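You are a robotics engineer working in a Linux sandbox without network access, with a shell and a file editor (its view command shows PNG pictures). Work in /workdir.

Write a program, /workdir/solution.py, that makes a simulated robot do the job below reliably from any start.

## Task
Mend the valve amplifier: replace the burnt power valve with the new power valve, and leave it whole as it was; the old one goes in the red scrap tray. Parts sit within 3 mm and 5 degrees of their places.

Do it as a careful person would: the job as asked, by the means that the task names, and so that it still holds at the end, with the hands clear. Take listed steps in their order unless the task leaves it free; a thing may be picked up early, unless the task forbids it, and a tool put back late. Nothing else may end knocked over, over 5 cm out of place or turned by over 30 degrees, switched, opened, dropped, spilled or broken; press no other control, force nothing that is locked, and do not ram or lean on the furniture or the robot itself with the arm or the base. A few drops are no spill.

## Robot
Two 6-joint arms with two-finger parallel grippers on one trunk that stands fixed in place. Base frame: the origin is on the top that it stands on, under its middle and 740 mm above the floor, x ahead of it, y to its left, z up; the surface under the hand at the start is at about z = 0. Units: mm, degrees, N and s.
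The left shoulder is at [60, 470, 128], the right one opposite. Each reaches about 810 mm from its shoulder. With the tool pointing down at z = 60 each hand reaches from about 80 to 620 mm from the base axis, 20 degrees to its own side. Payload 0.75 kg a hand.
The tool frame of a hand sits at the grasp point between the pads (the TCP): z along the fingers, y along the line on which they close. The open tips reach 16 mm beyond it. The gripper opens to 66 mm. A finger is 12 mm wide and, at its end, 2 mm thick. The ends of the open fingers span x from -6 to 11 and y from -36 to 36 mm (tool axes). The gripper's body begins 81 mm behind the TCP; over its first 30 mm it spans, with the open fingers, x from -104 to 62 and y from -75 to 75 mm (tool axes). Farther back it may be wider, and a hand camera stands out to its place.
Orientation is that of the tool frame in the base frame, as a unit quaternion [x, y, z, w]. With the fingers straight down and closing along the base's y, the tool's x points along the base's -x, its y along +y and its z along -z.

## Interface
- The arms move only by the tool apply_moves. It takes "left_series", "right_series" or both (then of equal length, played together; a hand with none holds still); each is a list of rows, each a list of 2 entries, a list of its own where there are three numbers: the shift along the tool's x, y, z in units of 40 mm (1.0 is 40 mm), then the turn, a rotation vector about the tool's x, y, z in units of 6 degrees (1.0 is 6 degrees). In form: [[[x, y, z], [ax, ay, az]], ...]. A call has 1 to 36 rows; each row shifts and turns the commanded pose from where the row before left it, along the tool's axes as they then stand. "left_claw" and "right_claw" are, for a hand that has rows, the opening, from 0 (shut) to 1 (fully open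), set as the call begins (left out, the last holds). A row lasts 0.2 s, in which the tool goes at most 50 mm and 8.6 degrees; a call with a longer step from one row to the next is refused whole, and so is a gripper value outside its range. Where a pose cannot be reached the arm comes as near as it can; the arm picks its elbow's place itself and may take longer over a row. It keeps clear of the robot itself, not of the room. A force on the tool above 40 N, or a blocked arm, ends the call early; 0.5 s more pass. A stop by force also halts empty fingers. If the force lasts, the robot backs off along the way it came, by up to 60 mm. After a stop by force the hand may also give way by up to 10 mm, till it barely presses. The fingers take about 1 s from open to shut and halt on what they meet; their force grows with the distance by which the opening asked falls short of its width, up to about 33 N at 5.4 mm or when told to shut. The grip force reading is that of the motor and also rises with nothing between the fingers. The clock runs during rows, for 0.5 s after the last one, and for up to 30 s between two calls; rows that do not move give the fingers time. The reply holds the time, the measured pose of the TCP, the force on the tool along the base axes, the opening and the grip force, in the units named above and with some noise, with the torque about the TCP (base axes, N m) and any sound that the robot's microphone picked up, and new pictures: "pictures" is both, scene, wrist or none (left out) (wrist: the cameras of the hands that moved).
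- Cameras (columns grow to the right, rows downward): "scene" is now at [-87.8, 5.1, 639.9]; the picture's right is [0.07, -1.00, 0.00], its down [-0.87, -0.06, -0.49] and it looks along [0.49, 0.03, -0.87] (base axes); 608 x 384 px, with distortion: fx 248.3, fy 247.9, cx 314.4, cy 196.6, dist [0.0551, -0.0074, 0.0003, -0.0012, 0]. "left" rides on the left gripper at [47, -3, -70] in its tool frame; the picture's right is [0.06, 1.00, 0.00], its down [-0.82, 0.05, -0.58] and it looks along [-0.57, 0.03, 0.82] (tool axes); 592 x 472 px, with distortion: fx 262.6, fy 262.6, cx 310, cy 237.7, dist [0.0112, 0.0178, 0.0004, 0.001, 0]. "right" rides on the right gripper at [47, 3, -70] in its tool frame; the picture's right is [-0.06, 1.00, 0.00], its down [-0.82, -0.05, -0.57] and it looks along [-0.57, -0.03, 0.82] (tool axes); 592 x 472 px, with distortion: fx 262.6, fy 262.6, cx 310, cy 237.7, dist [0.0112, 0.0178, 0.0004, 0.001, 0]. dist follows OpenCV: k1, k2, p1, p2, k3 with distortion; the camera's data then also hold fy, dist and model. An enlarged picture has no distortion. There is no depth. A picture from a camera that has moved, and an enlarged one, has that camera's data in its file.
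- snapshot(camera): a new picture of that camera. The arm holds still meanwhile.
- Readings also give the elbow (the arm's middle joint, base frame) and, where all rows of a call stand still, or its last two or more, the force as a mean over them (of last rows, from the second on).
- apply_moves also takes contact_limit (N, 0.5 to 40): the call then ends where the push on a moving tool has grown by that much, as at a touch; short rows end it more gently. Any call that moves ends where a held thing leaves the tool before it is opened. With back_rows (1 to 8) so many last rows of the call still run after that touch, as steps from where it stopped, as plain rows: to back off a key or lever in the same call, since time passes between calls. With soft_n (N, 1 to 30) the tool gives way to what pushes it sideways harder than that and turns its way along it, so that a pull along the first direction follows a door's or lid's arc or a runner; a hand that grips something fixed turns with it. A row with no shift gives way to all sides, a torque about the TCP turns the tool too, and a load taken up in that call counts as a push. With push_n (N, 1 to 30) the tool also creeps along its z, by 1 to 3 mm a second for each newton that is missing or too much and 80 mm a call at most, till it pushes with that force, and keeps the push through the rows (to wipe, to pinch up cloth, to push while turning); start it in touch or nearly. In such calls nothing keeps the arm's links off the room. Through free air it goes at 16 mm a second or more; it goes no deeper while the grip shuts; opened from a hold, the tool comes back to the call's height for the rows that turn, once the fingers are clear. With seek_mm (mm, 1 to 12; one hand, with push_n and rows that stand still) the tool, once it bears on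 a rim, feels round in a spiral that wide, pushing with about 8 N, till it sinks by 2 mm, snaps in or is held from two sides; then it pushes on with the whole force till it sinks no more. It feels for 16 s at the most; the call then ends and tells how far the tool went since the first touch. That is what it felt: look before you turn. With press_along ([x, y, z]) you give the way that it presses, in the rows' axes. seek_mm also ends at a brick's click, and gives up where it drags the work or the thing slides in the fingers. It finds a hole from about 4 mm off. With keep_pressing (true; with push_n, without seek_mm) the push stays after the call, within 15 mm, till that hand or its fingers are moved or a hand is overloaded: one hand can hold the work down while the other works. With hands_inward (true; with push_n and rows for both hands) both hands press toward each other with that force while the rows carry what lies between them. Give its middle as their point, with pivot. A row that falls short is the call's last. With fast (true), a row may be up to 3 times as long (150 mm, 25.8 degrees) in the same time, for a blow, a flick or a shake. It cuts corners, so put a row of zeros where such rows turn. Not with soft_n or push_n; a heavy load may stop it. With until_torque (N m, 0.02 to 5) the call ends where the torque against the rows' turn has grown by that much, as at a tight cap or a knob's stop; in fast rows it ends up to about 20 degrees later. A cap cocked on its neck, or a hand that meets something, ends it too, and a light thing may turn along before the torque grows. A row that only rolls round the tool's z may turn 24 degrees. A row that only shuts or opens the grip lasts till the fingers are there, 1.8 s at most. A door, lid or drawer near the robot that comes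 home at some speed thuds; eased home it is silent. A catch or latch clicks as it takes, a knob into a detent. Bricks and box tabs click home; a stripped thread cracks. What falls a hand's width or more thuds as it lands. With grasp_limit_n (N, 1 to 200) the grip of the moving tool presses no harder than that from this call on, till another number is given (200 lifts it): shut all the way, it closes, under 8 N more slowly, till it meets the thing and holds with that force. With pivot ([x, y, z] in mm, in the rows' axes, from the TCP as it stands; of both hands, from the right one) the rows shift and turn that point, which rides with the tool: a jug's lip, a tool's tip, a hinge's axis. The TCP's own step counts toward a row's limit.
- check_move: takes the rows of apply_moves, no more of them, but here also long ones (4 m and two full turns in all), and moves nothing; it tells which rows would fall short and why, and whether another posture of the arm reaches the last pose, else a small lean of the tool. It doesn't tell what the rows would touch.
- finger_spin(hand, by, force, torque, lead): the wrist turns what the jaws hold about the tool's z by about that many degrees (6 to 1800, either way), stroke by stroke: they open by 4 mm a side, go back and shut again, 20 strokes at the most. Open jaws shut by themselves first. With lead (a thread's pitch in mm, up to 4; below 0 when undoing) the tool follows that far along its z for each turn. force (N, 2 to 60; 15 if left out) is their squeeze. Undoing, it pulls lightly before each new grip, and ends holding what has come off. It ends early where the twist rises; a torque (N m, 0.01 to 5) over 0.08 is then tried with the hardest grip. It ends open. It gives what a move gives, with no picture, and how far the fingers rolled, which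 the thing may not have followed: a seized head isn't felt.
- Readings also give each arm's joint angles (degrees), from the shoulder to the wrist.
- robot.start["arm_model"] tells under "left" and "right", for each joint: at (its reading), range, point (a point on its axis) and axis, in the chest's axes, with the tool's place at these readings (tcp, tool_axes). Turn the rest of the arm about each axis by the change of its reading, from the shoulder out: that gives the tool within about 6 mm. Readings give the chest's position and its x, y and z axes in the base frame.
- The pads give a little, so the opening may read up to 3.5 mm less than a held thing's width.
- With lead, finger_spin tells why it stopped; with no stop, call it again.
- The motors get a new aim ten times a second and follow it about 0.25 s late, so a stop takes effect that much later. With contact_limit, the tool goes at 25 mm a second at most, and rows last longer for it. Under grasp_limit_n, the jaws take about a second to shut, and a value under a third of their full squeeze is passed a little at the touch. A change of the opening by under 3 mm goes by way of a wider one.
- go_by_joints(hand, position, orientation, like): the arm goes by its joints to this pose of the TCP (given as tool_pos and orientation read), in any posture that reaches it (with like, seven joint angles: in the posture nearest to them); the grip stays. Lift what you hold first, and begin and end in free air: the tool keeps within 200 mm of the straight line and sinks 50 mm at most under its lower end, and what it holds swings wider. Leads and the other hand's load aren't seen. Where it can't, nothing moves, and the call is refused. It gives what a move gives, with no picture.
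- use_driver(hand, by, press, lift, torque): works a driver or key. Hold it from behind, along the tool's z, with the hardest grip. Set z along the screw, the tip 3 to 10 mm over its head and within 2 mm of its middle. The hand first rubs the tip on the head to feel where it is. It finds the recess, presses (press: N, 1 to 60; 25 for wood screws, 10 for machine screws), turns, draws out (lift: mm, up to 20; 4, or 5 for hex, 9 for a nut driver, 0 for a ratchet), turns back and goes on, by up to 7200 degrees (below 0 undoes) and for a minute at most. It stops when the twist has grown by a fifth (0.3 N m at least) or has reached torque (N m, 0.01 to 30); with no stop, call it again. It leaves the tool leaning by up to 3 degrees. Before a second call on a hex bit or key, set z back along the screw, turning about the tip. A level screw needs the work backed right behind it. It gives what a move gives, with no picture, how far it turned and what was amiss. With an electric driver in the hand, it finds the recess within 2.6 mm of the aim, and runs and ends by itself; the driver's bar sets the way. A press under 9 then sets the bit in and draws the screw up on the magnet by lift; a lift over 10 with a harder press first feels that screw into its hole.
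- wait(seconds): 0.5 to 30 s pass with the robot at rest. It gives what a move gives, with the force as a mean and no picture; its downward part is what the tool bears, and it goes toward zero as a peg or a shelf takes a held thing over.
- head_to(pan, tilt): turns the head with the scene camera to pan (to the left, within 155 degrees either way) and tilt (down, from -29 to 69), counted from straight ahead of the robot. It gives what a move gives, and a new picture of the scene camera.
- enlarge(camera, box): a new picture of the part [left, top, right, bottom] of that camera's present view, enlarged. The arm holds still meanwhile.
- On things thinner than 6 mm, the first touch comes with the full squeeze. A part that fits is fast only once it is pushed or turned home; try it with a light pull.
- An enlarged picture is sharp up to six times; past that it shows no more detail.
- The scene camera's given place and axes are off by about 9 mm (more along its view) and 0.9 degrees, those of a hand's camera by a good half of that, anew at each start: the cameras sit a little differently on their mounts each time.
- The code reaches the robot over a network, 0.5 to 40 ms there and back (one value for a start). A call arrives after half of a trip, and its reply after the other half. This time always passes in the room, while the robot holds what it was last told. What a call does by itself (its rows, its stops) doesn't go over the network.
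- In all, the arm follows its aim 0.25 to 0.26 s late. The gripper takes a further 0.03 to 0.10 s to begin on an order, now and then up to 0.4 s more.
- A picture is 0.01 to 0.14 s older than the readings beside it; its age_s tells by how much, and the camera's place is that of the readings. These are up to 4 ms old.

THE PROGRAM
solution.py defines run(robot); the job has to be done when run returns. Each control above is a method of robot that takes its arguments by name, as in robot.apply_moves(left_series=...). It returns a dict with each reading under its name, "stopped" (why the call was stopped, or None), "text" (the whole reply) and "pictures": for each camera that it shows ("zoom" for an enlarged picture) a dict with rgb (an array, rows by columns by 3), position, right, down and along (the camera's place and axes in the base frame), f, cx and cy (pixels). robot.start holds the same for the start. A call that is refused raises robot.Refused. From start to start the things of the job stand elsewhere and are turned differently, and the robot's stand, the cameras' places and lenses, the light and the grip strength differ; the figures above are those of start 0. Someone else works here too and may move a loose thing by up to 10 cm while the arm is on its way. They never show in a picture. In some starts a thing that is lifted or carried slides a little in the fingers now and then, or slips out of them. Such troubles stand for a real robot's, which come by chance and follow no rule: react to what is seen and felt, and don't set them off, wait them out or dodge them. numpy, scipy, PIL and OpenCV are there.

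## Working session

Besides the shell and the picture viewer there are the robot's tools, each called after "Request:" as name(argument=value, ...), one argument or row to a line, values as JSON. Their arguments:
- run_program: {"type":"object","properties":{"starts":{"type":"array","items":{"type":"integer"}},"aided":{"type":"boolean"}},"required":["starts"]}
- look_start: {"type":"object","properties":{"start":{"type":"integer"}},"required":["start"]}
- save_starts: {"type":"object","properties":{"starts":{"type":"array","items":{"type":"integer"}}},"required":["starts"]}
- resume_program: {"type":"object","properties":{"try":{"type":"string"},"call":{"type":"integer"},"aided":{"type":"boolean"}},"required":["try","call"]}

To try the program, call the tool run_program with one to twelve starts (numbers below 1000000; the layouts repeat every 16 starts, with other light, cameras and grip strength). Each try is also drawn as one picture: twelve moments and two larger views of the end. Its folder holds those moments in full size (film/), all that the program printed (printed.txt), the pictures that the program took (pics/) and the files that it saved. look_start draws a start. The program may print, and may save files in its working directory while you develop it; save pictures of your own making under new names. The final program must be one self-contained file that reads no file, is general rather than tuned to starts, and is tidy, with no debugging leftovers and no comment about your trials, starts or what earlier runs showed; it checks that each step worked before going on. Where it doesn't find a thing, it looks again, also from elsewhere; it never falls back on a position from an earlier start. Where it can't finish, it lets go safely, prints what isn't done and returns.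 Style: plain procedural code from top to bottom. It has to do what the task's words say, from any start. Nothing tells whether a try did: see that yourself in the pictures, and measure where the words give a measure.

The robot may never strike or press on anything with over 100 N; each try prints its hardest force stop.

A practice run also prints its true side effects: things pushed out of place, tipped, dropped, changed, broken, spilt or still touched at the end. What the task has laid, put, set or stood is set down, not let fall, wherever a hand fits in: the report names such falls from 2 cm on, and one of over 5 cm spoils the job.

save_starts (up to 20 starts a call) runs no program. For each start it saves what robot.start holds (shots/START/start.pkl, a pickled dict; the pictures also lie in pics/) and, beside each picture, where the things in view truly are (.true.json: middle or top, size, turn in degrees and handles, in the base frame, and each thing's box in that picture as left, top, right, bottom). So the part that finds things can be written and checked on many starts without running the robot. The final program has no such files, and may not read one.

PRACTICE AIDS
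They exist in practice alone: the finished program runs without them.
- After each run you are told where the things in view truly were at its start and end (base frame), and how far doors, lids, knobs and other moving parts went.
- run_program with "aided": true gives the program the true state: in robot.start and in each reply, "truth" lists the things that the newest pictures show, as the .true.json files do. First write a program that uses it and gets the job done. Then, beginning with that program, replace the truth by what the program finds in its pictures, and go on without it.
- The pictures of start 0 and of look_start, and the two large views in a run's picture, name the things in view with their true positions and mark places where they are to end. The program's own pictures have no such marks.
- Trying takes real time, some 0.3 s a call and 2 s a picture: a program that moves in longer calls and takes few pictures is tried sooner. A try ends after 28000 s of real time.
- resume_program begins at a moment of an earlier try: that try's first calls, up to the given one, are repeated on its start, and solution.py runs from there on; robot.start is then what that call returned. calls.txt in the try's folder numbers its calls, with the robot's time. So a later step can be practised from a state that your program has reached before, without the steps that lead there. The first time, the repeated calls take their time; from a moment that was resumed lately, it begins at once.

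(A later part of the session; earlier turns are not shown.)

View /workdir/v/s41.png

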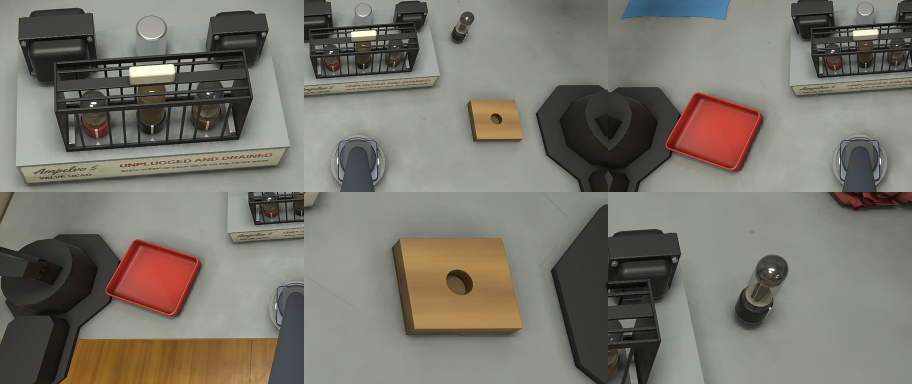

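Request:
run_program(
  starts=[62,63,64,65,66,67,68,69,70,71,72,73],
)

```text
start 62: the program ran to its end; ended at 595 s after 251 calls; force stops 0; side effects: none; picture: runs/022_start62/film.png
truly, at the start (base frame, mm): grey valve amplifier middle [225.0, -24.0, 67.0], turned -124.0 degrees; red driver valve middle [221.0, 51.0, 90.0], turned -124.0 degrees; new power valve middle [33.0, -255.0, 15.0], turned -95.0 degrees; brown rectifier valve middle [154.0, -48.0, 94.0], turned -124.0 degrees; black valve cage middle [187.0, 2.0, 118.0], turned -124.0 degrees; burnt power valve middle [187.0, 2.0, 98.0], turned -124.0 degrees; red scrap tray top [201.0, 259.0, 4.0], turned -89.0 degrees; red scrap tray middle [201.0, 259.0, 15.0], turned -89.0 degrees; wooden valve holder middle [145.0, -260.0, 12.0], turned -85.0 degrees
truly, at the end (base frame, mm): grey valve amplifier middle [225.0, -24.0, 67.0], turned -124.0 degrees; red driver valve middle [221.0, 51.0, 90.0], turned -124.0 degrees; new power valve middle [187.0, 2.0, 98.0], turned -125.0 degrees; brown rectifier valve middle [154.0, -48.0, 94.0], turned -124.0 degrees; black valve cage middle [187.0, 2.0, 118.0], turned -124.0 degrees; burnt power valve middle [201.0, 257.0, 20.0], turned -107.0 degrees; red scrap tray top [201.0, 258.0, 4.0], turned -89.0 degrees; red t-shirt middle [512.0, -423.0, 44.0], its own corners (two of the hem, then the upper outer ends) [[418.0, -430.0, 3.0], [522.0, -404.0, 2.0], [431.0, -551.0, 12.0], [443.0, -363.0, 1.0]], the middle of its top edge [622.0, -455.0, 5.0], 12% lying open; blue polishing cloth middle [472.0, 438.0, 1.0], its own corners [[344.0, 569.0, 2.0], [339.0, 320.0, 1.0], [592.0, 312.0, 1.0], [596.0, 562.0, 1.0]],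 100% lying open; red scrap tray middle [201.0, 258.0, 15.0], turned -89.0 degrees; wooden valve holder middle [145.0, -260.0, 12.0], turned -85.0 degrees
Trouble while trying to plug in the new valve: the new valve slipped out of the fingers
Trouble while trying to put the cage back: the cage slipped out of the fingers

start 63: the program ran to its end; ended at 394 s after 159 calls; force stops 0; side effects: none; picture: runs/022_start63/film.png
truly, at the start (base frame, mm): grey valve amplifier middle [277.0, -22.0, 67.0], turned -120.0 degrees; red driver valve middle [267.0, 53.0, 90.0], turned -120.0 degrees; new power valve middle [240.0, -234.0, 46.0], turned -11.0 degrees; brown rectifier valve middle [208.0, -51.0, 94.0], turned -120.0 degrees; black valve cage middle [237.0, 1.0, 118.0], turned -120.0 degrees; burnt power valve middle [237.0, 1.0, 98.0], turned -120.0 degrees; red scrap tray top [133.0, 259.0, 4.0], turned -92.0 degrees; wooden valve holder middle [126.0, -267.0, 12.0], turned -84.0 degrees; red scrap tray middle [133.0, 259.0, 15.0], turned -92.0 degrees
truly, at the end (base frame, mm): grey valve amplifier middle [276.0, -22.0, 67.0], turned -120.0 degrees; red driver valve middle [267.0, 53.0, 90.0], turned -120.0 degrees; new power valve middle [237.0, 1.0, 98.0], turned -120.0 degrees; brown rectifier valve middle [208.0, -51.0, 94.0], turned -120.0 degrees; black valve cage middle [237.0, 1.0, 118.0], turned -120.0 degrees; burnt power valve middle [129.0, 258.0, 20.0], turned 10.0 degrees; red scrap tray top [133.0, 259.0, 4.0], turned -92.0 degrees; red t-shirt middle [512.0, -423.0, 44.0], its own corners (two of the hem, then the upper outer ends) [[418.0, -430.0, 3.0], [522.0, -404.0, 2.0], [431.0, -551.0, 12.0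], [443.0, -363.0, 1.0]], the middle of its top edge [622.0, -455.0, 5.0], 12% lying open; blue polishing cloth middle [472.0, 438.0, 1.0], its own corners [[344.0, 569.0, 2.0], [339.0, 320.0, 1.0], [592.0, 312.0, 1.0], [596.0, 562.0, 1.0]], 100% lying open; wooden valve holder middle [126.0, -267.0, 12.0], turned -84.0 degrees; red scrap tray middle [133.0, 259.0, 15.0], turned -92.0 degrees

start 64: the program ran to its end; ended at 366 s after 161 calls; force stops 0; side effects: none; picture: runs/022_start64/film.png
truly, at the start (base frame, mm): grey valve amplifier middle [237.0, 24.0, 67.0], turned -70.0 degrees; red driver valve middle [174.0, 65.0, 90.0], turned -70.0 degrees; new power valve middle [211.0, -300.0, 46.0], turned 166.0 degrees; brown rectifier valve middle [216.0, -47.0, 94.0], turned -70.0 degrees; black valve cage middle [195.0, 9.0, 118.0], turned -70.0 degrees; burnt power valve middle [195.0, 9.0, 98.0], turned -70.0 degrees; red scrap tray top [210.0, 296.0, 4.0], turned -90.0 degrees; red scrap tray middle [210.0, 296.0, 15.0], turned -90.0 degrees; wooden valve holder middle [178.0, -212.0, 12.0], turned -97.0 degrees
truly, at the end (base frame, mm): grey valve amplifier middle [237.0, 24.0, 67.0], turned -70.0 degrees; red driver valve middle [174.0, 65.0, 90.0], turned -70.0 degrees; new power valve middle [195.0, 9.0, 98.0], turned -69.0 degrees; brown rectifier valve middle [216.0, -47.0, 94.0], turned -70.0 degrees; black valve cage middle [195.0, 9.0, 118.0], turned -70.0 degrees; burnt power valve middle [202.0, 307.0, 20.0], turned -169.0 degrees; red scrap tray top [210.0, 296.0, 4.0], turned -90.0 degrees; red t-shirt middle [512.0, -373.0, 44.0], its own corners (two of the hem, then the upper outer ends) [[418.0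, -380.0, 3.0], [522.0, -354.0, 2.0], [431.0, -501.0, 12.0], [443.0, -313.0, 1.0]], the middle of its top edge [622.0, -405.0, 5.0], 12% lying open; red scrap tray middle [210.0, 296.0, 15.0], turned -90.0 degrees; blue polishing cloth middle [472.0, 488.0, 1.0], its own corners [[344.0, 619.0, 2.0], [340.0, 370.0, 1.0], [592.0, 362.0, 1.0], [596.0, 612.0, 1.0]], 100% lying open; wooden valve holder middle [178.0, -212.0, 12.0], turned -97.0 degrees

start 65: the program ran to its end; ended at 355 s after 158 calls; force stops 0; side effects: none; picture: runs/022_start65/film.png
truly, at the start (base frame, mm): grey valve amplifier middle [237.0, -30.0, 67.0], turned -71.0 degrees; red driver valve middle [175.0, 12.0, 90.0], turned -71.0 degrees; new power valve middle [49.0, -248.0, 46.0], turned -151.0 degrees; brown rectifier valve middle [214.0, -102.0, 94.0], turned -71.0 degrees; black valve cage middle [194.0, -45.0, 118.0], turned -71.0 degrees; burnt power valve middle [194.0, -45.0, 98.0], turned -71.0 degrees; red scrap tray top [129.0, 244.0, 4.0], turned -100.0 degrees; wooden valve holder middle [169.0, -290.0, 12.0], turned -62.0 degrees; red scrap tray middle [129.0, 244.0, 15.0], turned -100.0 degrees
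truly, at the end (base frame, mm): grey valve amplifier middle [237.0, -30.0, 67.0], turned -71.0 degrees; red driver valve middle [175.0, 12.0, 90.0], turned -71.0 degrees; new power valve middle [194.0, -45.0, 98.0], turned -72.0 degrees; brown rectifier valve middle [214.0, -102.0, 94.0], turned -71.0 degrees; black valve cage middle [194.0, -45.0, 118.0], turned -71.0 degrees; burnt power valve middle [134.0, 241.0, 20.0], turned -40.0 degrees; red scrap tray top [130.0, 243.0, 4.0], turned -101.0 degrees; red t-shirt middle [512.0, -423.0, 44.0], its own corners (two of the hem, then the upper outer ends) [[418.0, -430.0, 3.0], [522.0, -404.0, 2.0], [431.0, -551.0, 12.0], [443.0, -363.0, 1.0]], the middle of its top edge [622.0, -455.0, 5.0], 12% lying open; blue polishing cloth middle [472.0, 438.0, 1.0], its own corners [[344.0, 569.0, 2.0], [339.0, 320.0, 1.0], [592.0, 312.0, 1.0], [596.0, 562.0, 1.0]], 100% lying open; wooden valve holder middle [169.0, -290.0, 12.0], turned -62.0 degrees; red scrap tray middle [130.0, 243.0, 15.0], turned -101.0 degrees

start 66: the program ran to its end; ended at 368 s after 162 calls; force stops 0; side effects: none; picture: runs/022_start66/film.png
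truly, at the start (base frame, mm): grey valve amplifier middle [238.0, -41.0, 67.0], turned -90.0 degrees; red driver valve middle [193.0, 19.0, 90.0], turned -90.0 degrees; new power valve middle [107.0, 38.0, 46.0], turned 133.0 degrees; brown rectifier valve middle [193.0, -101.0, 94.0], turned -90.0 degrees; black valve cage middle [193.0, -41.0, 118.0], turned -90.0 degrees; burnt power valve middle [193.0, -41.0, 98.0], turned -90.0 degrees; red scrap tray top [70.0, 229.0, 4.0], turned -59.0 degrees; red scrap tray middle [70.0, 229.0, 15.0], turned -59.0 degrees; wooden valve holder middle [123.0, -308.0, 12.0], turned -121.0 degrees; blue polishing cloth middle [472.0, 388.0, 1.0], its own corners [[344.0, 519.0, 2.0], [339.0, 270.0, 1.0], [592.0, 262.0, 1.0], [596.0, 512.0, 1.0]], 100% lying open
truly, at the end (base frame, mm): grey valve amplifier middle [238.0, -41.0, 67.0], turned -90.0 degrees; red driver valve middle [193.0, 19.0, 90.0], turned -90.0 degrees; new power valve middle [193.0, -41.0, 98.0], turned -91.0 degrees; brown rectifier valve middle [193.0, -101.0, 94.0], turned -90.0 degrees; black valve cage middle [193.0, -41.0, 118.0], turned -90.0 degrees; burnt power valve middle [67.0, 226.0, 19.0], turned -108.0 degrees; red scrap tray top [69.0, 227.0, 4.0], turned -59.0 degrees; red t-shirt middle [512.0, -473.0, 44.0], its own corners (two of the hem, then the upper outer ends) [[418.0, -480.0, 3.0], [522.0, -454.0, 2.0], [431.0, -601.0, 12.0], [443.0, -413.0, 1.0]], the middle of its top edge [622.0, -505.0, 5.0], 12% lying open; blue polishing cloth middle [472.0, 388.0, 1.0], its own corners [[344.0, 519.0, 2.0], [339.0, 270.0, 1.0], [592.0, 262.0, 1.0], [596.0, 512.0, 1.0]], 100% lying open; wooden valve holder middle [123.0, -308.0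, 12.0], turned -121.0 degrees; red scrap tray middle [69.0, 227.0, 15.0], turned -59.0 degrees

start 67: the program ran to its end; ended at 353 s after 155 calls; force stops 0; side effects: none; picture: runs/022_start67/film.png
truly, at the start (base frame, mm): grey valve amplifier middle [207.0, -16.0, 67.0], turned -81.0 degrees; red driver valve middle [153.0, 37.0, 90.0], turned -81.0 degrees; new power valve middle [257.0, -341.0, 46.0], turned -107.0 degrees; brown rectifier valve middle [171.0, -82.0, 94.0], turned -81.0 degrees; black valve cage middle [162.0, -23.0, 118.0], turned -81.0 degrees; burnt power valve middle [162.0, -23.0, 98.0], turned -81.0 degrees; red scrap tray top [166.0, 254.0, 4.0], turned -111.0 degrees; wooden valve holder middle [153.0, -258.0, 12.0], turned -90.0 degrees; red scrap tray middle [166.0, 254.0, 15.0], turned -111.0 degrees; red t-shirt middle [512.0, -423.0, 44.0], its own corners (two of the hem, then the upper outer ends) [[418.0, -430.0, 3.0], [522.0, -404.0, 2.0], [431.0, -551.0, 12.0], [443.0, -363.0, 1.0]], the middle of its top edge [622.0, -455.0, 5.0], 12% lying open
truly, at the end (base frame, mm): grey valve amplifier middle [207.0, -16.0, 67.0], turned -81.0 degrees; red driver valve middle [153.0, 37.0, 90.0], turned -81.0 degrees; new power valve middle [162.0, -23.0, 98.0], turned -82.0 degrees; brown rectifier valve middle [171.0, -82.0, 94.0], turned -81.0 degrees; black valve cage middle [162.0, -23.0, 118.0], turned -81.0 degrees; burnt power valve middle [155.0, 255.0, 19.0], turned -25.0 degrees; red scrap tray top [166.0, 254.0, 4.0], turned -111.0 degrees; red t-shirt middle [512.0, -423.0, 44.0], its own corners (two of the hem, then the upper outer ends) [[418.0, -430.0, 3.0], [522.0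, -404.0, 2.0], [431.0, -551.0, 12.0], [443.0, -363.0, 1.0]], the middle of its top edge [622.0, -455.0, 5.0], 12% lying open; blue polishing cloth middle [472.0, 438.0, 1.0], its own corners [[344.0, 569.0, 2.0], [339.0, 320.0, 1.0], [592.0, 312.0, 1.0], [596.0, 562.0, 1.0]], 100% lying open; wooden valve holder middle [153.0, -258.0, 12.0], turned -90.0 degrees; red scrap tray middle [166.0, 254.0, 15.0], turned -111.0 degrees

start 68: the program ran to its end; ended at 384 s after 166 calls; force stops 0; side effects: none; picture: runs/022_start68/film.png
truly, at the start (base frame, mm): grey valve amplifier middle [208.0, -29.0, 67.0], turned -79.0 degrees; red driver valve middle [152.0, 21.0, 90.0], turned -79.0 degrees; new power valve middle [15.0, -295.0, 46.0], turned -86.0 degrees; brown rectifier valve middle [175.0, -97.0, 94.0], turned -79.0 degrees; black valve cage middle [164.0, -38.0, 118.0], turned -79.0 degrees; burnt power valve middle [164.0, -38.0, 98.0], turned -79.0 degrees; red scrap tray top [161.0, 247.0, 4.0], turned -60.0 degrees; wooden valve holder middle [185.0, -280.0, 12.0], turned -75.0 degrees; red scrap tray middle [161.0, 247.0, 15.0], turned -60.0 degrees; red t-shirt middle [512.0, -423.0, 44.0], its own corners (two of the hem, then the upper outer ends) [[418.0, -430.0, 3.0], [522.0, -404.0, 2.0], [431.0, -551.0, 12.0], [443.0, -363.0, 1.0]], the middle of its top edge [622.0, -455.0, 5.0], 12% lying open; blue polishing cloth middle [472.0, 438.0, 1.0], its own corners [[344.0, 569.0, 2.0], [339.0, 320.0, 1.0], [592.0, 312.0, 1.0], [596.0, 562.0, 1.0]], 100% lying open
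truly, at the end (base frame, mm): grey valve amplifier middle [208.0, -29.0, 67.0], turned -79.0 degrees; red driver valve middle [152.0, 21.0, 90.0], turned -79.0 degrees; new power valve middle [164.0, -38.0, 98.0], turned -80.0 degrees; brown rectifier valve middle [175.0, -97.0, 94.0], turned -79.0 degrees; black valve cage middle [164.0, -38.0, 118.0], turned -79.0 degrees; burnt power valve middle [164.0, 246.0, 20.0], turned 60.0 degrees; red scrap tray top [161.0, 247.0, 4.0], turned -60.0 degrees; red t-shirt middle [512.0, -423.0, 44.0], its own corners (two of the hem, then the upper outer ends) [[418.0, -430.0, 3.0], [522.0, -404.0, 2.0], [431.0, -551.0, 12.0], [443.0, -363.0, 1.0]], the middle of its top edge [622.0, -455.0, 5.0], 12% lying open; wooden valve holder middle [185.0, -280.0, 12.0], turned -75.0 degrees; blue polishing cloth middle [472.0, 438.0, 1.0], its own corners [[344.0, 569.0, 2.0], [339.0, 320.0, 1.0], [592.0, 312.0, 1.0], [596.0, 562.0, 1.0]], 100% lying open; red scrap tray middle [161.0, 247.0, 15.0], turned -60.0 degrees

start 69: the program ran to its end; ended at 435 s after 187 calls; force stops 0; side effects: none; picture: runs/022_start69/film.png
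truly, at the start (base frame, mm): grey valve amplifier middle [166.0, -5.0, 67.0], turned -91.0 degrees; red driver valve middle [122.0, 55.0, 90.0], turned -91.0 degrees; new power valve middle [201.0, -281.0, 46.0], turned -38.0 degrees; brown rectifier valve middle [120.0, -65.0, 94.0], turned -91.0 degrees; black valve cage middle [121.0, -5.0, 118.0], turned -91.0 degrees; burnt power valve middle [121.0, -5.0, 98.0], turned -91.0 degrees; red scrap tray top [83.0, 259.0, 4.0], turned -102.0 degrees; wooden valve holder middle [108.0, -268.0, 12.0], turned -118.0 degrees; red scrap tray middle [83.0, 259.0, 15.0], turned -102.0 degrees; red t-shirt middle [512.0, -423.0, 44.0], its own corners (two of the hem, then the upper outer ends) [[418.0, -430.0, 3.0], [522.0, -404.0, 2.0], [431.0, -551.0, 12.0], [443.0, -363.0, 1.0]], the middle of its top edge [622.0, -455.0, 5.0], 12% lying open; blue polishing cloth middle [472.0, 438.0, 1.0], its own corners [[344.0, 569.0, 2.0], [339.0, 320.0, 1.0], [592.0, 312.0, 1.0], [596.0, 562.0, 1.0]], 100% lying open
truly, at the end (base frame, mm): grey valve amplifier middle [166.0, -5.0, 67.0], turned -91.0 degrees; red driver valve middle [122.0, 55.0, 90.0], turned -91.0 degrees; new power valve middle [121.0, -5.0, 98.0], turned -91.0 degrees; brown rectifier valve middle [120.0, -65.0, 94.0], turned -91.0 degrees; black valve cage middle [121.0, -5.0, 118.0], turned -91.0 degrees; burnt power valve middle [77.0, 261.0, 20.0], turned 142.0 degrees; red scrap tray top [83.0, 259.0, 4.0], turned -102.0 degrees; red t-shirt middle [512.0, -423.0, 44.0], its own corners (two of the hem, then the upper outer ends) [[418.0, -430.0, 3.0], [522.0, -404.0, 2.0], [431.0, -551.0, 12.0], [443.0, -363.0, 1.0]], the middle of its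 top edge [622.0, -455.0, 5.0], 12% lying open; blue polishing cloth middle [472.0, 438.0, 1.0], its own corners [[344.0, 569.0, 2.0], [339.0, 320.0, 1.0], [592.0, 312.0, 1.0], [596.0, 562.0, 1.0]], 100% lying open; wooden valve holder middle [108.0, -268.0, 12.0], turned -118.0 degrees; red scrap tray middle [83.0, 259.0, 15.0], turned -102.0 degrees
Trouble while trying to put the cage back: the cage slipped out of the fingers

start 70: the program ran to its end; ended at 377 s after 162 calls; force stops 0; side effects: none; picture: runs/022_start70/film.png
truly, at the start (base frame, mm): grey valve amplifier middle [206.0, -16.0, 67.0], turned -96.0 degrees; red driver valve middle [168.0, 49.0, 90.0], turned -96.0 degrees; new power valve middle [35.0, -203.0, 46.0], turned 125.0 degrees; brown rectifier valve middle [155.0, -71.0, 94.0], turned -96.0 degrees; black valve cage middle [161.0, -11.0, 118.0], turned -96.0 degrees; burnt power valve middle [161.0, -11.0, 98.0], turned -96.0 degrees; red scrap tray top [121.0, 245.0, 4.0], turned -96.0 degrees; red scrap tray middle [121.0, 245.0, 15.0], turned -96.0 degrees; wooden valve holder middle [127.0, -269.0, 12.0], turned -76.0 degrees; red t-shirt middle [512.0, -423.0, 44.0], its own corners (two of the hem, then the upper outer ends) [[418.0, -430.0, 3.0], [522.0, -404.0, 2.0], [431.0, -551.0, 12.0], [443.0, -363.0, 1.0]], the middle of its top edge [622.0, -455.0, 5.0], 12% lying open; blue polishing cloth middle [472.0, 438.0, 1.0], its own corners [[344.0, 569.0, 2.0], [339.0, 320.0, 1.0], [592.0, 312.0, 1.0], [596.0, 562.0, 1.0]], 100% lying open
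truly, at the end (base frame, mm): grey valve amplifier middle [206.0, -16.0, 67.0], turned -96.0 degrees; red driver valve middle [168.0, 49.0, 90.0], turned -96.0 degrees; new power valve middle [161.0, -11.0, 98.0], turned -97.0 degrees; brown rectifier valve middle [155.0, -71.0, 94.0], turned -96.0 degrees; black valve cage middle [161.0, -11.0, 119.0], turned -97.0 degrees; burnt power valve middle [121.0, 243.0, 20.0], turned -81.0 degrees; red scrap tray top [121.0, 245.0, 4.0], turned -96.0 degrees; red t-shirt middle [512.0, -423.0, 44.0], its own corners (two of the hem, then the upper outer ends) [[418.0, -430.0, 3.0], [522.0, -404.0, 2.0], [431.0, -551.0, 12.0], [443.0, -363.0, 1.0]], the middle of its top edge [622.0, -455.0, 5.0], 12% lying open; blue polishing cloth middle [472.0, 438.0, 1.0], its own corners [[344.0, 569.0, 2.0], [339.0, 320.0, 1.0], [592.0, 312.0, 1.0], [596.0, 562.0, 1.0]], 100% lying open; wooden valve holder middle [127.0, -269.0, 12.0], turned -76.0 degrees; red scrap tray middle [121.0, 245.0, 15.0], turned -96.0 degrees

start 71: the program ran to its end; ended at 422 s after 182 calls; force stops 0; side effects: none; picture: runs/022_start71/film.png
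truly, at the start (base frame, mm): grey valve amplifier middle [256.0, -116.0, 67.0], turned -98.0 degrees; red driver valve middle [220.0, -50.0, 90.0], turned -98.0 degrees; new power valve middle [262.0, -434.0, 46.0], turned -31.0 degrees; brown rectifier valve middle [203.0, -169.0, 94.0], turned -98.0 degrees; black valve cage middle [211.0, -110.0, 118.0], turned -98.0 degrees; burnt power valve middle [211.0, -110.0, 98.0], turned -98.0 degrees; red scrap tray top [120.0, 151.0, 4.0], turned -82.0 degrees; red t-shirt middle [512.0, -523.0, 44.0], its own corners (two of the hem, then the upper outer ends) [[418.0, -530.0, 3.0], [522.0, -504.0, 2.0], [431.0, -651.0, 12.0], [443.0, -463.0, 1.0]], the middle of its top edge [622.0, -555.0, 5.0], 12% lying open; blue polishing cloth middle [472.0, 338.0, 1.0], its own corners [[344.0, 469.0, 2.0], [339.0, 220.0, 1.0], [592.0, 212.0, 1.0], [596.0, 462.0, 1.0]], 100% lying open; wooden valve holder middle [181.0, -364.0, 12.0], turned -91.0 degrees
truly, at the end (base frame, mm): grey valve amplifier middle [256.0, -116.0, 67.0], turned -98.0 degrees; red driver valve middle [220.0, -50.0, 90.0], turned -98.0 degrees; new power valve middle [211.0, -110.0, 98.0], turned -98.0 degrees; brown rectifier valve middle [203.0, -169.0, 94.0], turned -98.0 degrees; black valve cage middle [211.0, -110.0, 118.0], turned -98.0 degrees; burnt power valve middle [120.0, 151.0, 20.0], turned -172.0 degrees; red scrap tray top [120.0, 151.0, 4.0], turned -82.0 degrees; wooden valve holder middle [181.0, -364.0, 12.0], turned -91.0 degrees; red t-shirt middle [512.0, -523.0, 44.0], its own corners (two of the hem, then the upper outer ends) [[418.0, -530.0, 3.0], [522.0, -504.0, 2.0], [431.0, -651.0, 12.0], [443.0, -463.0, 1.0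]], the middle of its top edge [622.0, -555.0, 5.0], 12% lying open; blue polishing cloth middle [472.0, 338.0, 1.0], its own corners [[344.0, 469.0, 2.0], [339.0, 220.0, 1.0], [592.0, 212.0, 1.0], [596.0, 462.0, 1.0]], 100% lying open; red scrap tray middle [120.0, 151.0, 15.0], turned -82.0 degrees

start 72: the program ran to its end; ended at 476 s after 205 calls; force stops 0; side effects: none; picture: runs/022_start72/film.png
truly, at the start (base frame, mm): grey valve amplifier middle [264.0, -23.0, 67.0], turned -71.0 degrees; red driver valve middle [202.0, 19.0, 90.0], turned -71.0 degrees; new power valve middle [190.0, -319.0, 46.0], turned 6.0 degrees; brown rectifier valve middle [241.0, -94.0, 94.0], turned -71.0 degrees; black valve cage middle [222.0, -38.0, 118.0], turned -71.0 degrees; burnt power valve middle [222.0, -38.0, 98.0], turned -71.0 degrees; red scrap tray top [69.0, 250.0, 4.0], turned -78.0 degrees; wooden valve holder middle [120.0, -265.0, 12.0], turned -88.0 degrees; red scrap tray middle [69.0, 250.0, 15.0], turned -78.0 degrees; red t-shirt middle [512.0, -423.0, 44.0], its own corners (two of the hem, then the upper outer ends) [[418.0, -430.0, 3.0], [522.0, -404.0, 2.0], [431.0, -551.0, 12.0], [443.0, -363.0, 1.0]], the middle of its top edge [622.0, -455.0, 5.0], 12% lying open
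truly, at the end (base frame, mm): grey valve amplifier middle [264.0, -23.0, 67.0], turned -71.0 degrees; red driver valve middle [202.0, 19.0, 90.0], turned -71.0 degrees; new power valve middle [222.0, -38.0, 98.0], turned -71.0 degrees; brown rectifier valve middle [241.0, -94.0, 94.0], turned -71.0 degrees; black valve cage middle [222.0, -38.0, 118.0], turned -71.0 degrees; burnt power valve middle [71.0, 251.0, 19.0], turned 162.0 degrees; red scrap tray top [69.0, 250.0, 4.0], turned -78.0 degrees; red t-shirt middle [512.0, -423.0, 44.0], its own corners (two of the hem, then the upper outer ends) [[418.0, -430.0, 3.0], [522.0, -404.0, 2.0], [431.0, -551.0, 12.0], [443.0, -363.0, 1.0]], the middle of its top edge [622.0, -455.0, 5.0], 12% lying open; blue polishing cloth middle [472.0, 438.0, 1.0], its own corners [[344.0, 569.0, 2.0], [339.0, 320.0, 1.0], [592.0, 312.0, 1.0], [596.0, 562.0, 1.0]], 100% lying open; wooden valve holder middle [120.0, -265.0, 12.0], turned -88.0 degrees; red scrap tray middle [69.0, 250.0, 15.0], turned -78.0 degrees
Trouble while trying to take the cage off: the cage slipped out of the fingers
Trouble while trying to put the burnt valve in the tray: the left arm stopped short (out of reach)

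start 73: the program ran to its end; ended at 392 s after 173 calls; force stops 0; side effects: none; picture: runs/022_start73/film.png
truly, at the start (base frame, mm): grey valve amplifier middle [236.0, -8.0, 67.0], turned -86.0 degrees; red driver valve middle [187.0, 49.0, 90.0], turned -86.0 degrees; new power valve middle [285.0, -231.0, 46.0], turned -45.0 degrees; brown rectifier valve middle [196.0, -71.0, 94.0], turned -86.0 degrees; black valve cage middle [191.0, -11.0, 118.0], turned -86.0 degrees; burnt power valve middle [191.0, -11.0, 98.0], turned -86.0 degrees; red scrap tray top [65.0, 282.0, 4.0], turned -108.0 degrees; red t-shirt middle [512.0, -422.0, 44.0], its own corners (two of the hem, then the upper outer ends) [[418.0, -430.0, 3.0], [522.0, -404.0, 2.0], [431.0, -551.0, 12.0], [443.0, -363.0, 1.0]], the middle of its top edge [622.0, -454.0, 5.0], 12% lying open; red scrap tray middle [65.0, 282.0, 15.0], turned -108.0 degrees; blue polishing cloth middle [472.0, 438.0, 1.0], its own corners [[344.0, 569.0, 2.0], [339.0, 320.0, 1.0], [592.0, 313.0, 1.0], [596.0, 562.0, 1.0]], 100% lying open; wooden valve holder middle [85.0, -275.0, 12.0], turned -90.0 degrees
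truly, at the end (base frame, mm): grey valve amplifier middle [236.0, -8.0, 67.0], turned -86.0 degrees; red driver valve middle [187.0, 49.0, 90.0], turned -86.0 degrees; new power valve middle [191.0, -11.0, 98.0], turned -86.0 degrees; brown rectifier valve middle [196.0, -71.0, 94.0], turned -86.0 degrees; black valve cage middle [191.0, -11.0, 118.0], turned -86.0 degrees; burnt power valve middle [53.0, 285.0, 19.0], turned -14.0 degrees; red scrap tray top [65.0, 283.0, 4.0], turned -108.0 degrees; red t-shirt middle [512.0, -422.0, 44.0], its own corners (two of the hem, then the upper outer ends) [[418.0, -430.0, 3.0], [522.0, -404.0, 2.0], [431.0, -551.0, 12.0], [443.0, -363.0, 1.0]], the middle of its top edge [622.0, -454.0, 5.0], 12% lying open; blue polishing cloth middle [472.0, 438.0, 1.0], its own corners [[344.0, 569.0, 2.0], [339.0, 320.0, 1.0], [592.0, 313.0, 1.0], [596.0, 562.0, 1.0]], 100% lying open; wooden valve holder middle [85.0, -275.0, 12.0], turned -90.0 degrees; red scrap tray middle [65.0, 283.0, 15.0], turned -108.0 degrees
```

View /workdir/runs/022_start62/film.png

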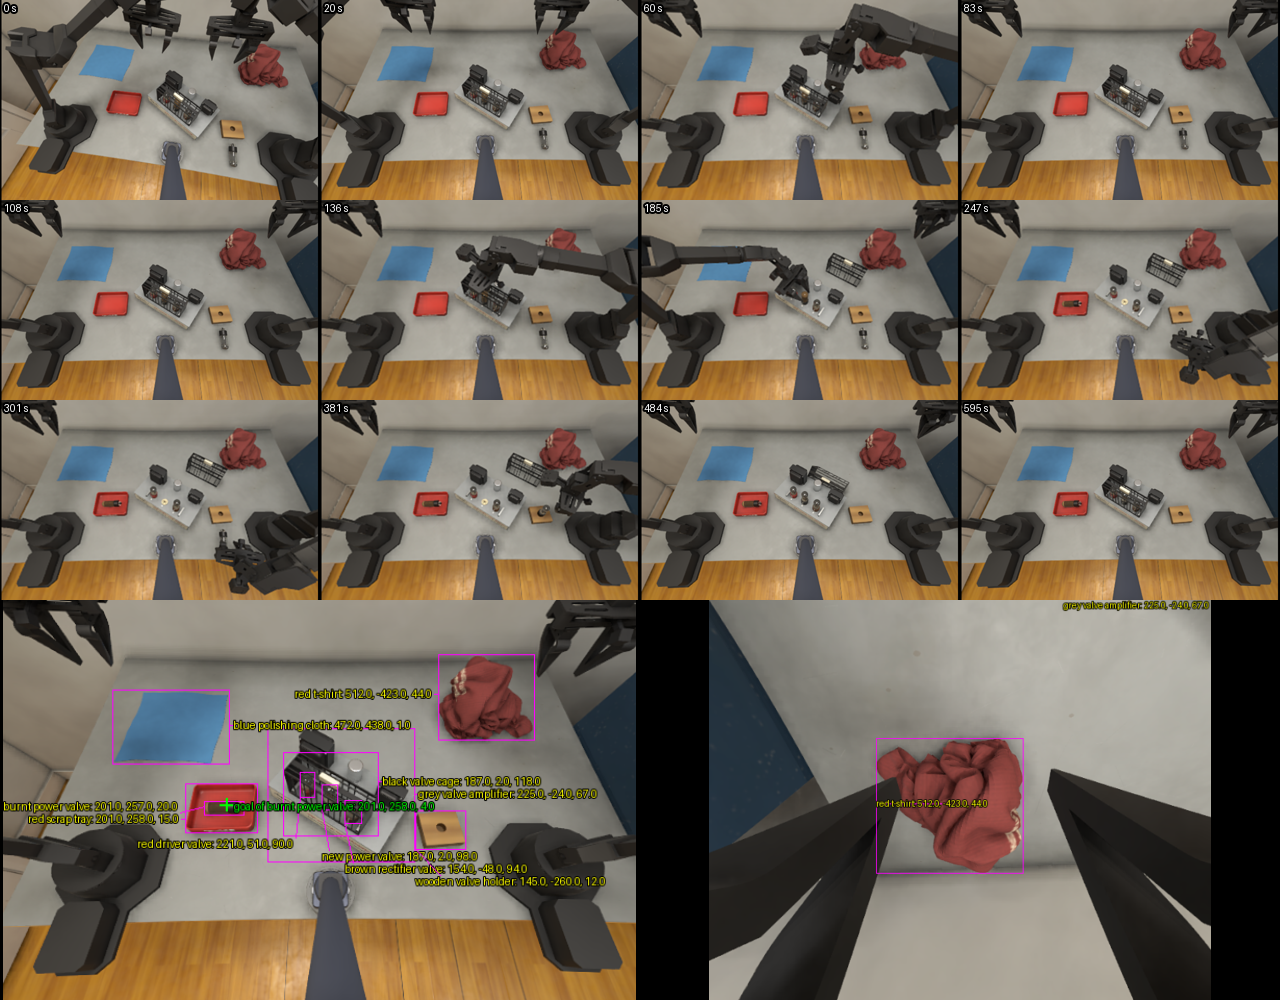

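View /workdir/runs/022_start72/film.png

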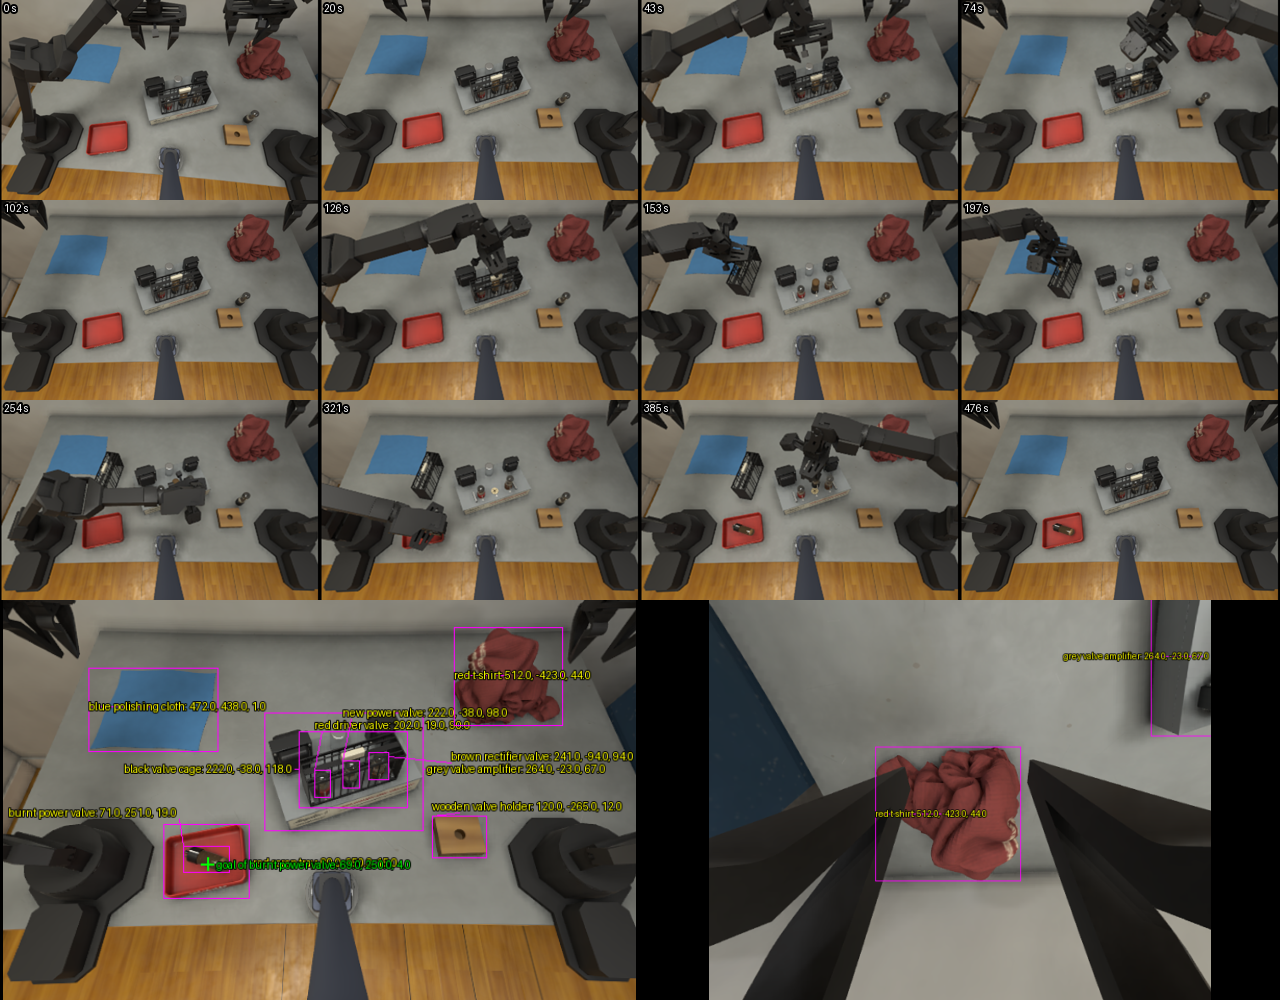

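```bash
cd /workdir; cp solution.py final_v3.py; ls runs/022_start72; cmp solution.py runs/022_start72/solution.py && echo same; awk 'length>120{print FNR}' solution.py; grep -n "note(\|tru(\|DEV\|open(\|truth" solution.py; grep -n "#" solution.py | grep -v "# ------"; grep -n "wait" runs/022_start{62,69,72}/calls.txt
```

```text
calls.txt
film
film.png
pics
printed.txt
solution.py
same
427:FAULT_SPREAD = np.array([1.2, 0.8, 0.8, 3, 3, 3,  # offsets of the joints (degrees)
428:                         14, 14, 3,  # shift of the arm's foot (mm)
429:                         1.5, 0.5, 1.5, 0.3, 0.3, 0.3])  # shift and turn of the camera on the hand
541:FRICTION = np.array([0.32, 0.72, 0.42, 0.08, 0.12, 0.2])  # half the dead band of each joint, degrees
542:SAG = 0.15  # degrees that a joint hangs back for each mm by which a degree of it lifts the tool
719:TABLE_EDGE = -50  # x behind which only the floor shows
720:ON_CHASSIS = 45  # a thing whose foot is higher than this rests on the amplifier
721:REDNESS = {'tray': (1.8, 9), 'holder': (1.45, 3), 'burnt valve': (1.4, 3), 'new valve': (0, 1.55)}  # red over blue
866:PAD = frame((2.5, 0, 10))  # where the pads bear on a thing, in the tool's axes
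runs/022_start62/calls.txt:109:109 269.1 s wait
runs/022_start62/calls.txt:209:209 474.0 s wait
runs/022_start69/calls.txt:151:151 357.8 s wait
runs/022_start72/calls.txt:53:53 160.7 s wait
runs/022_start72/calls.txt:111:111 284.7 s wait
```

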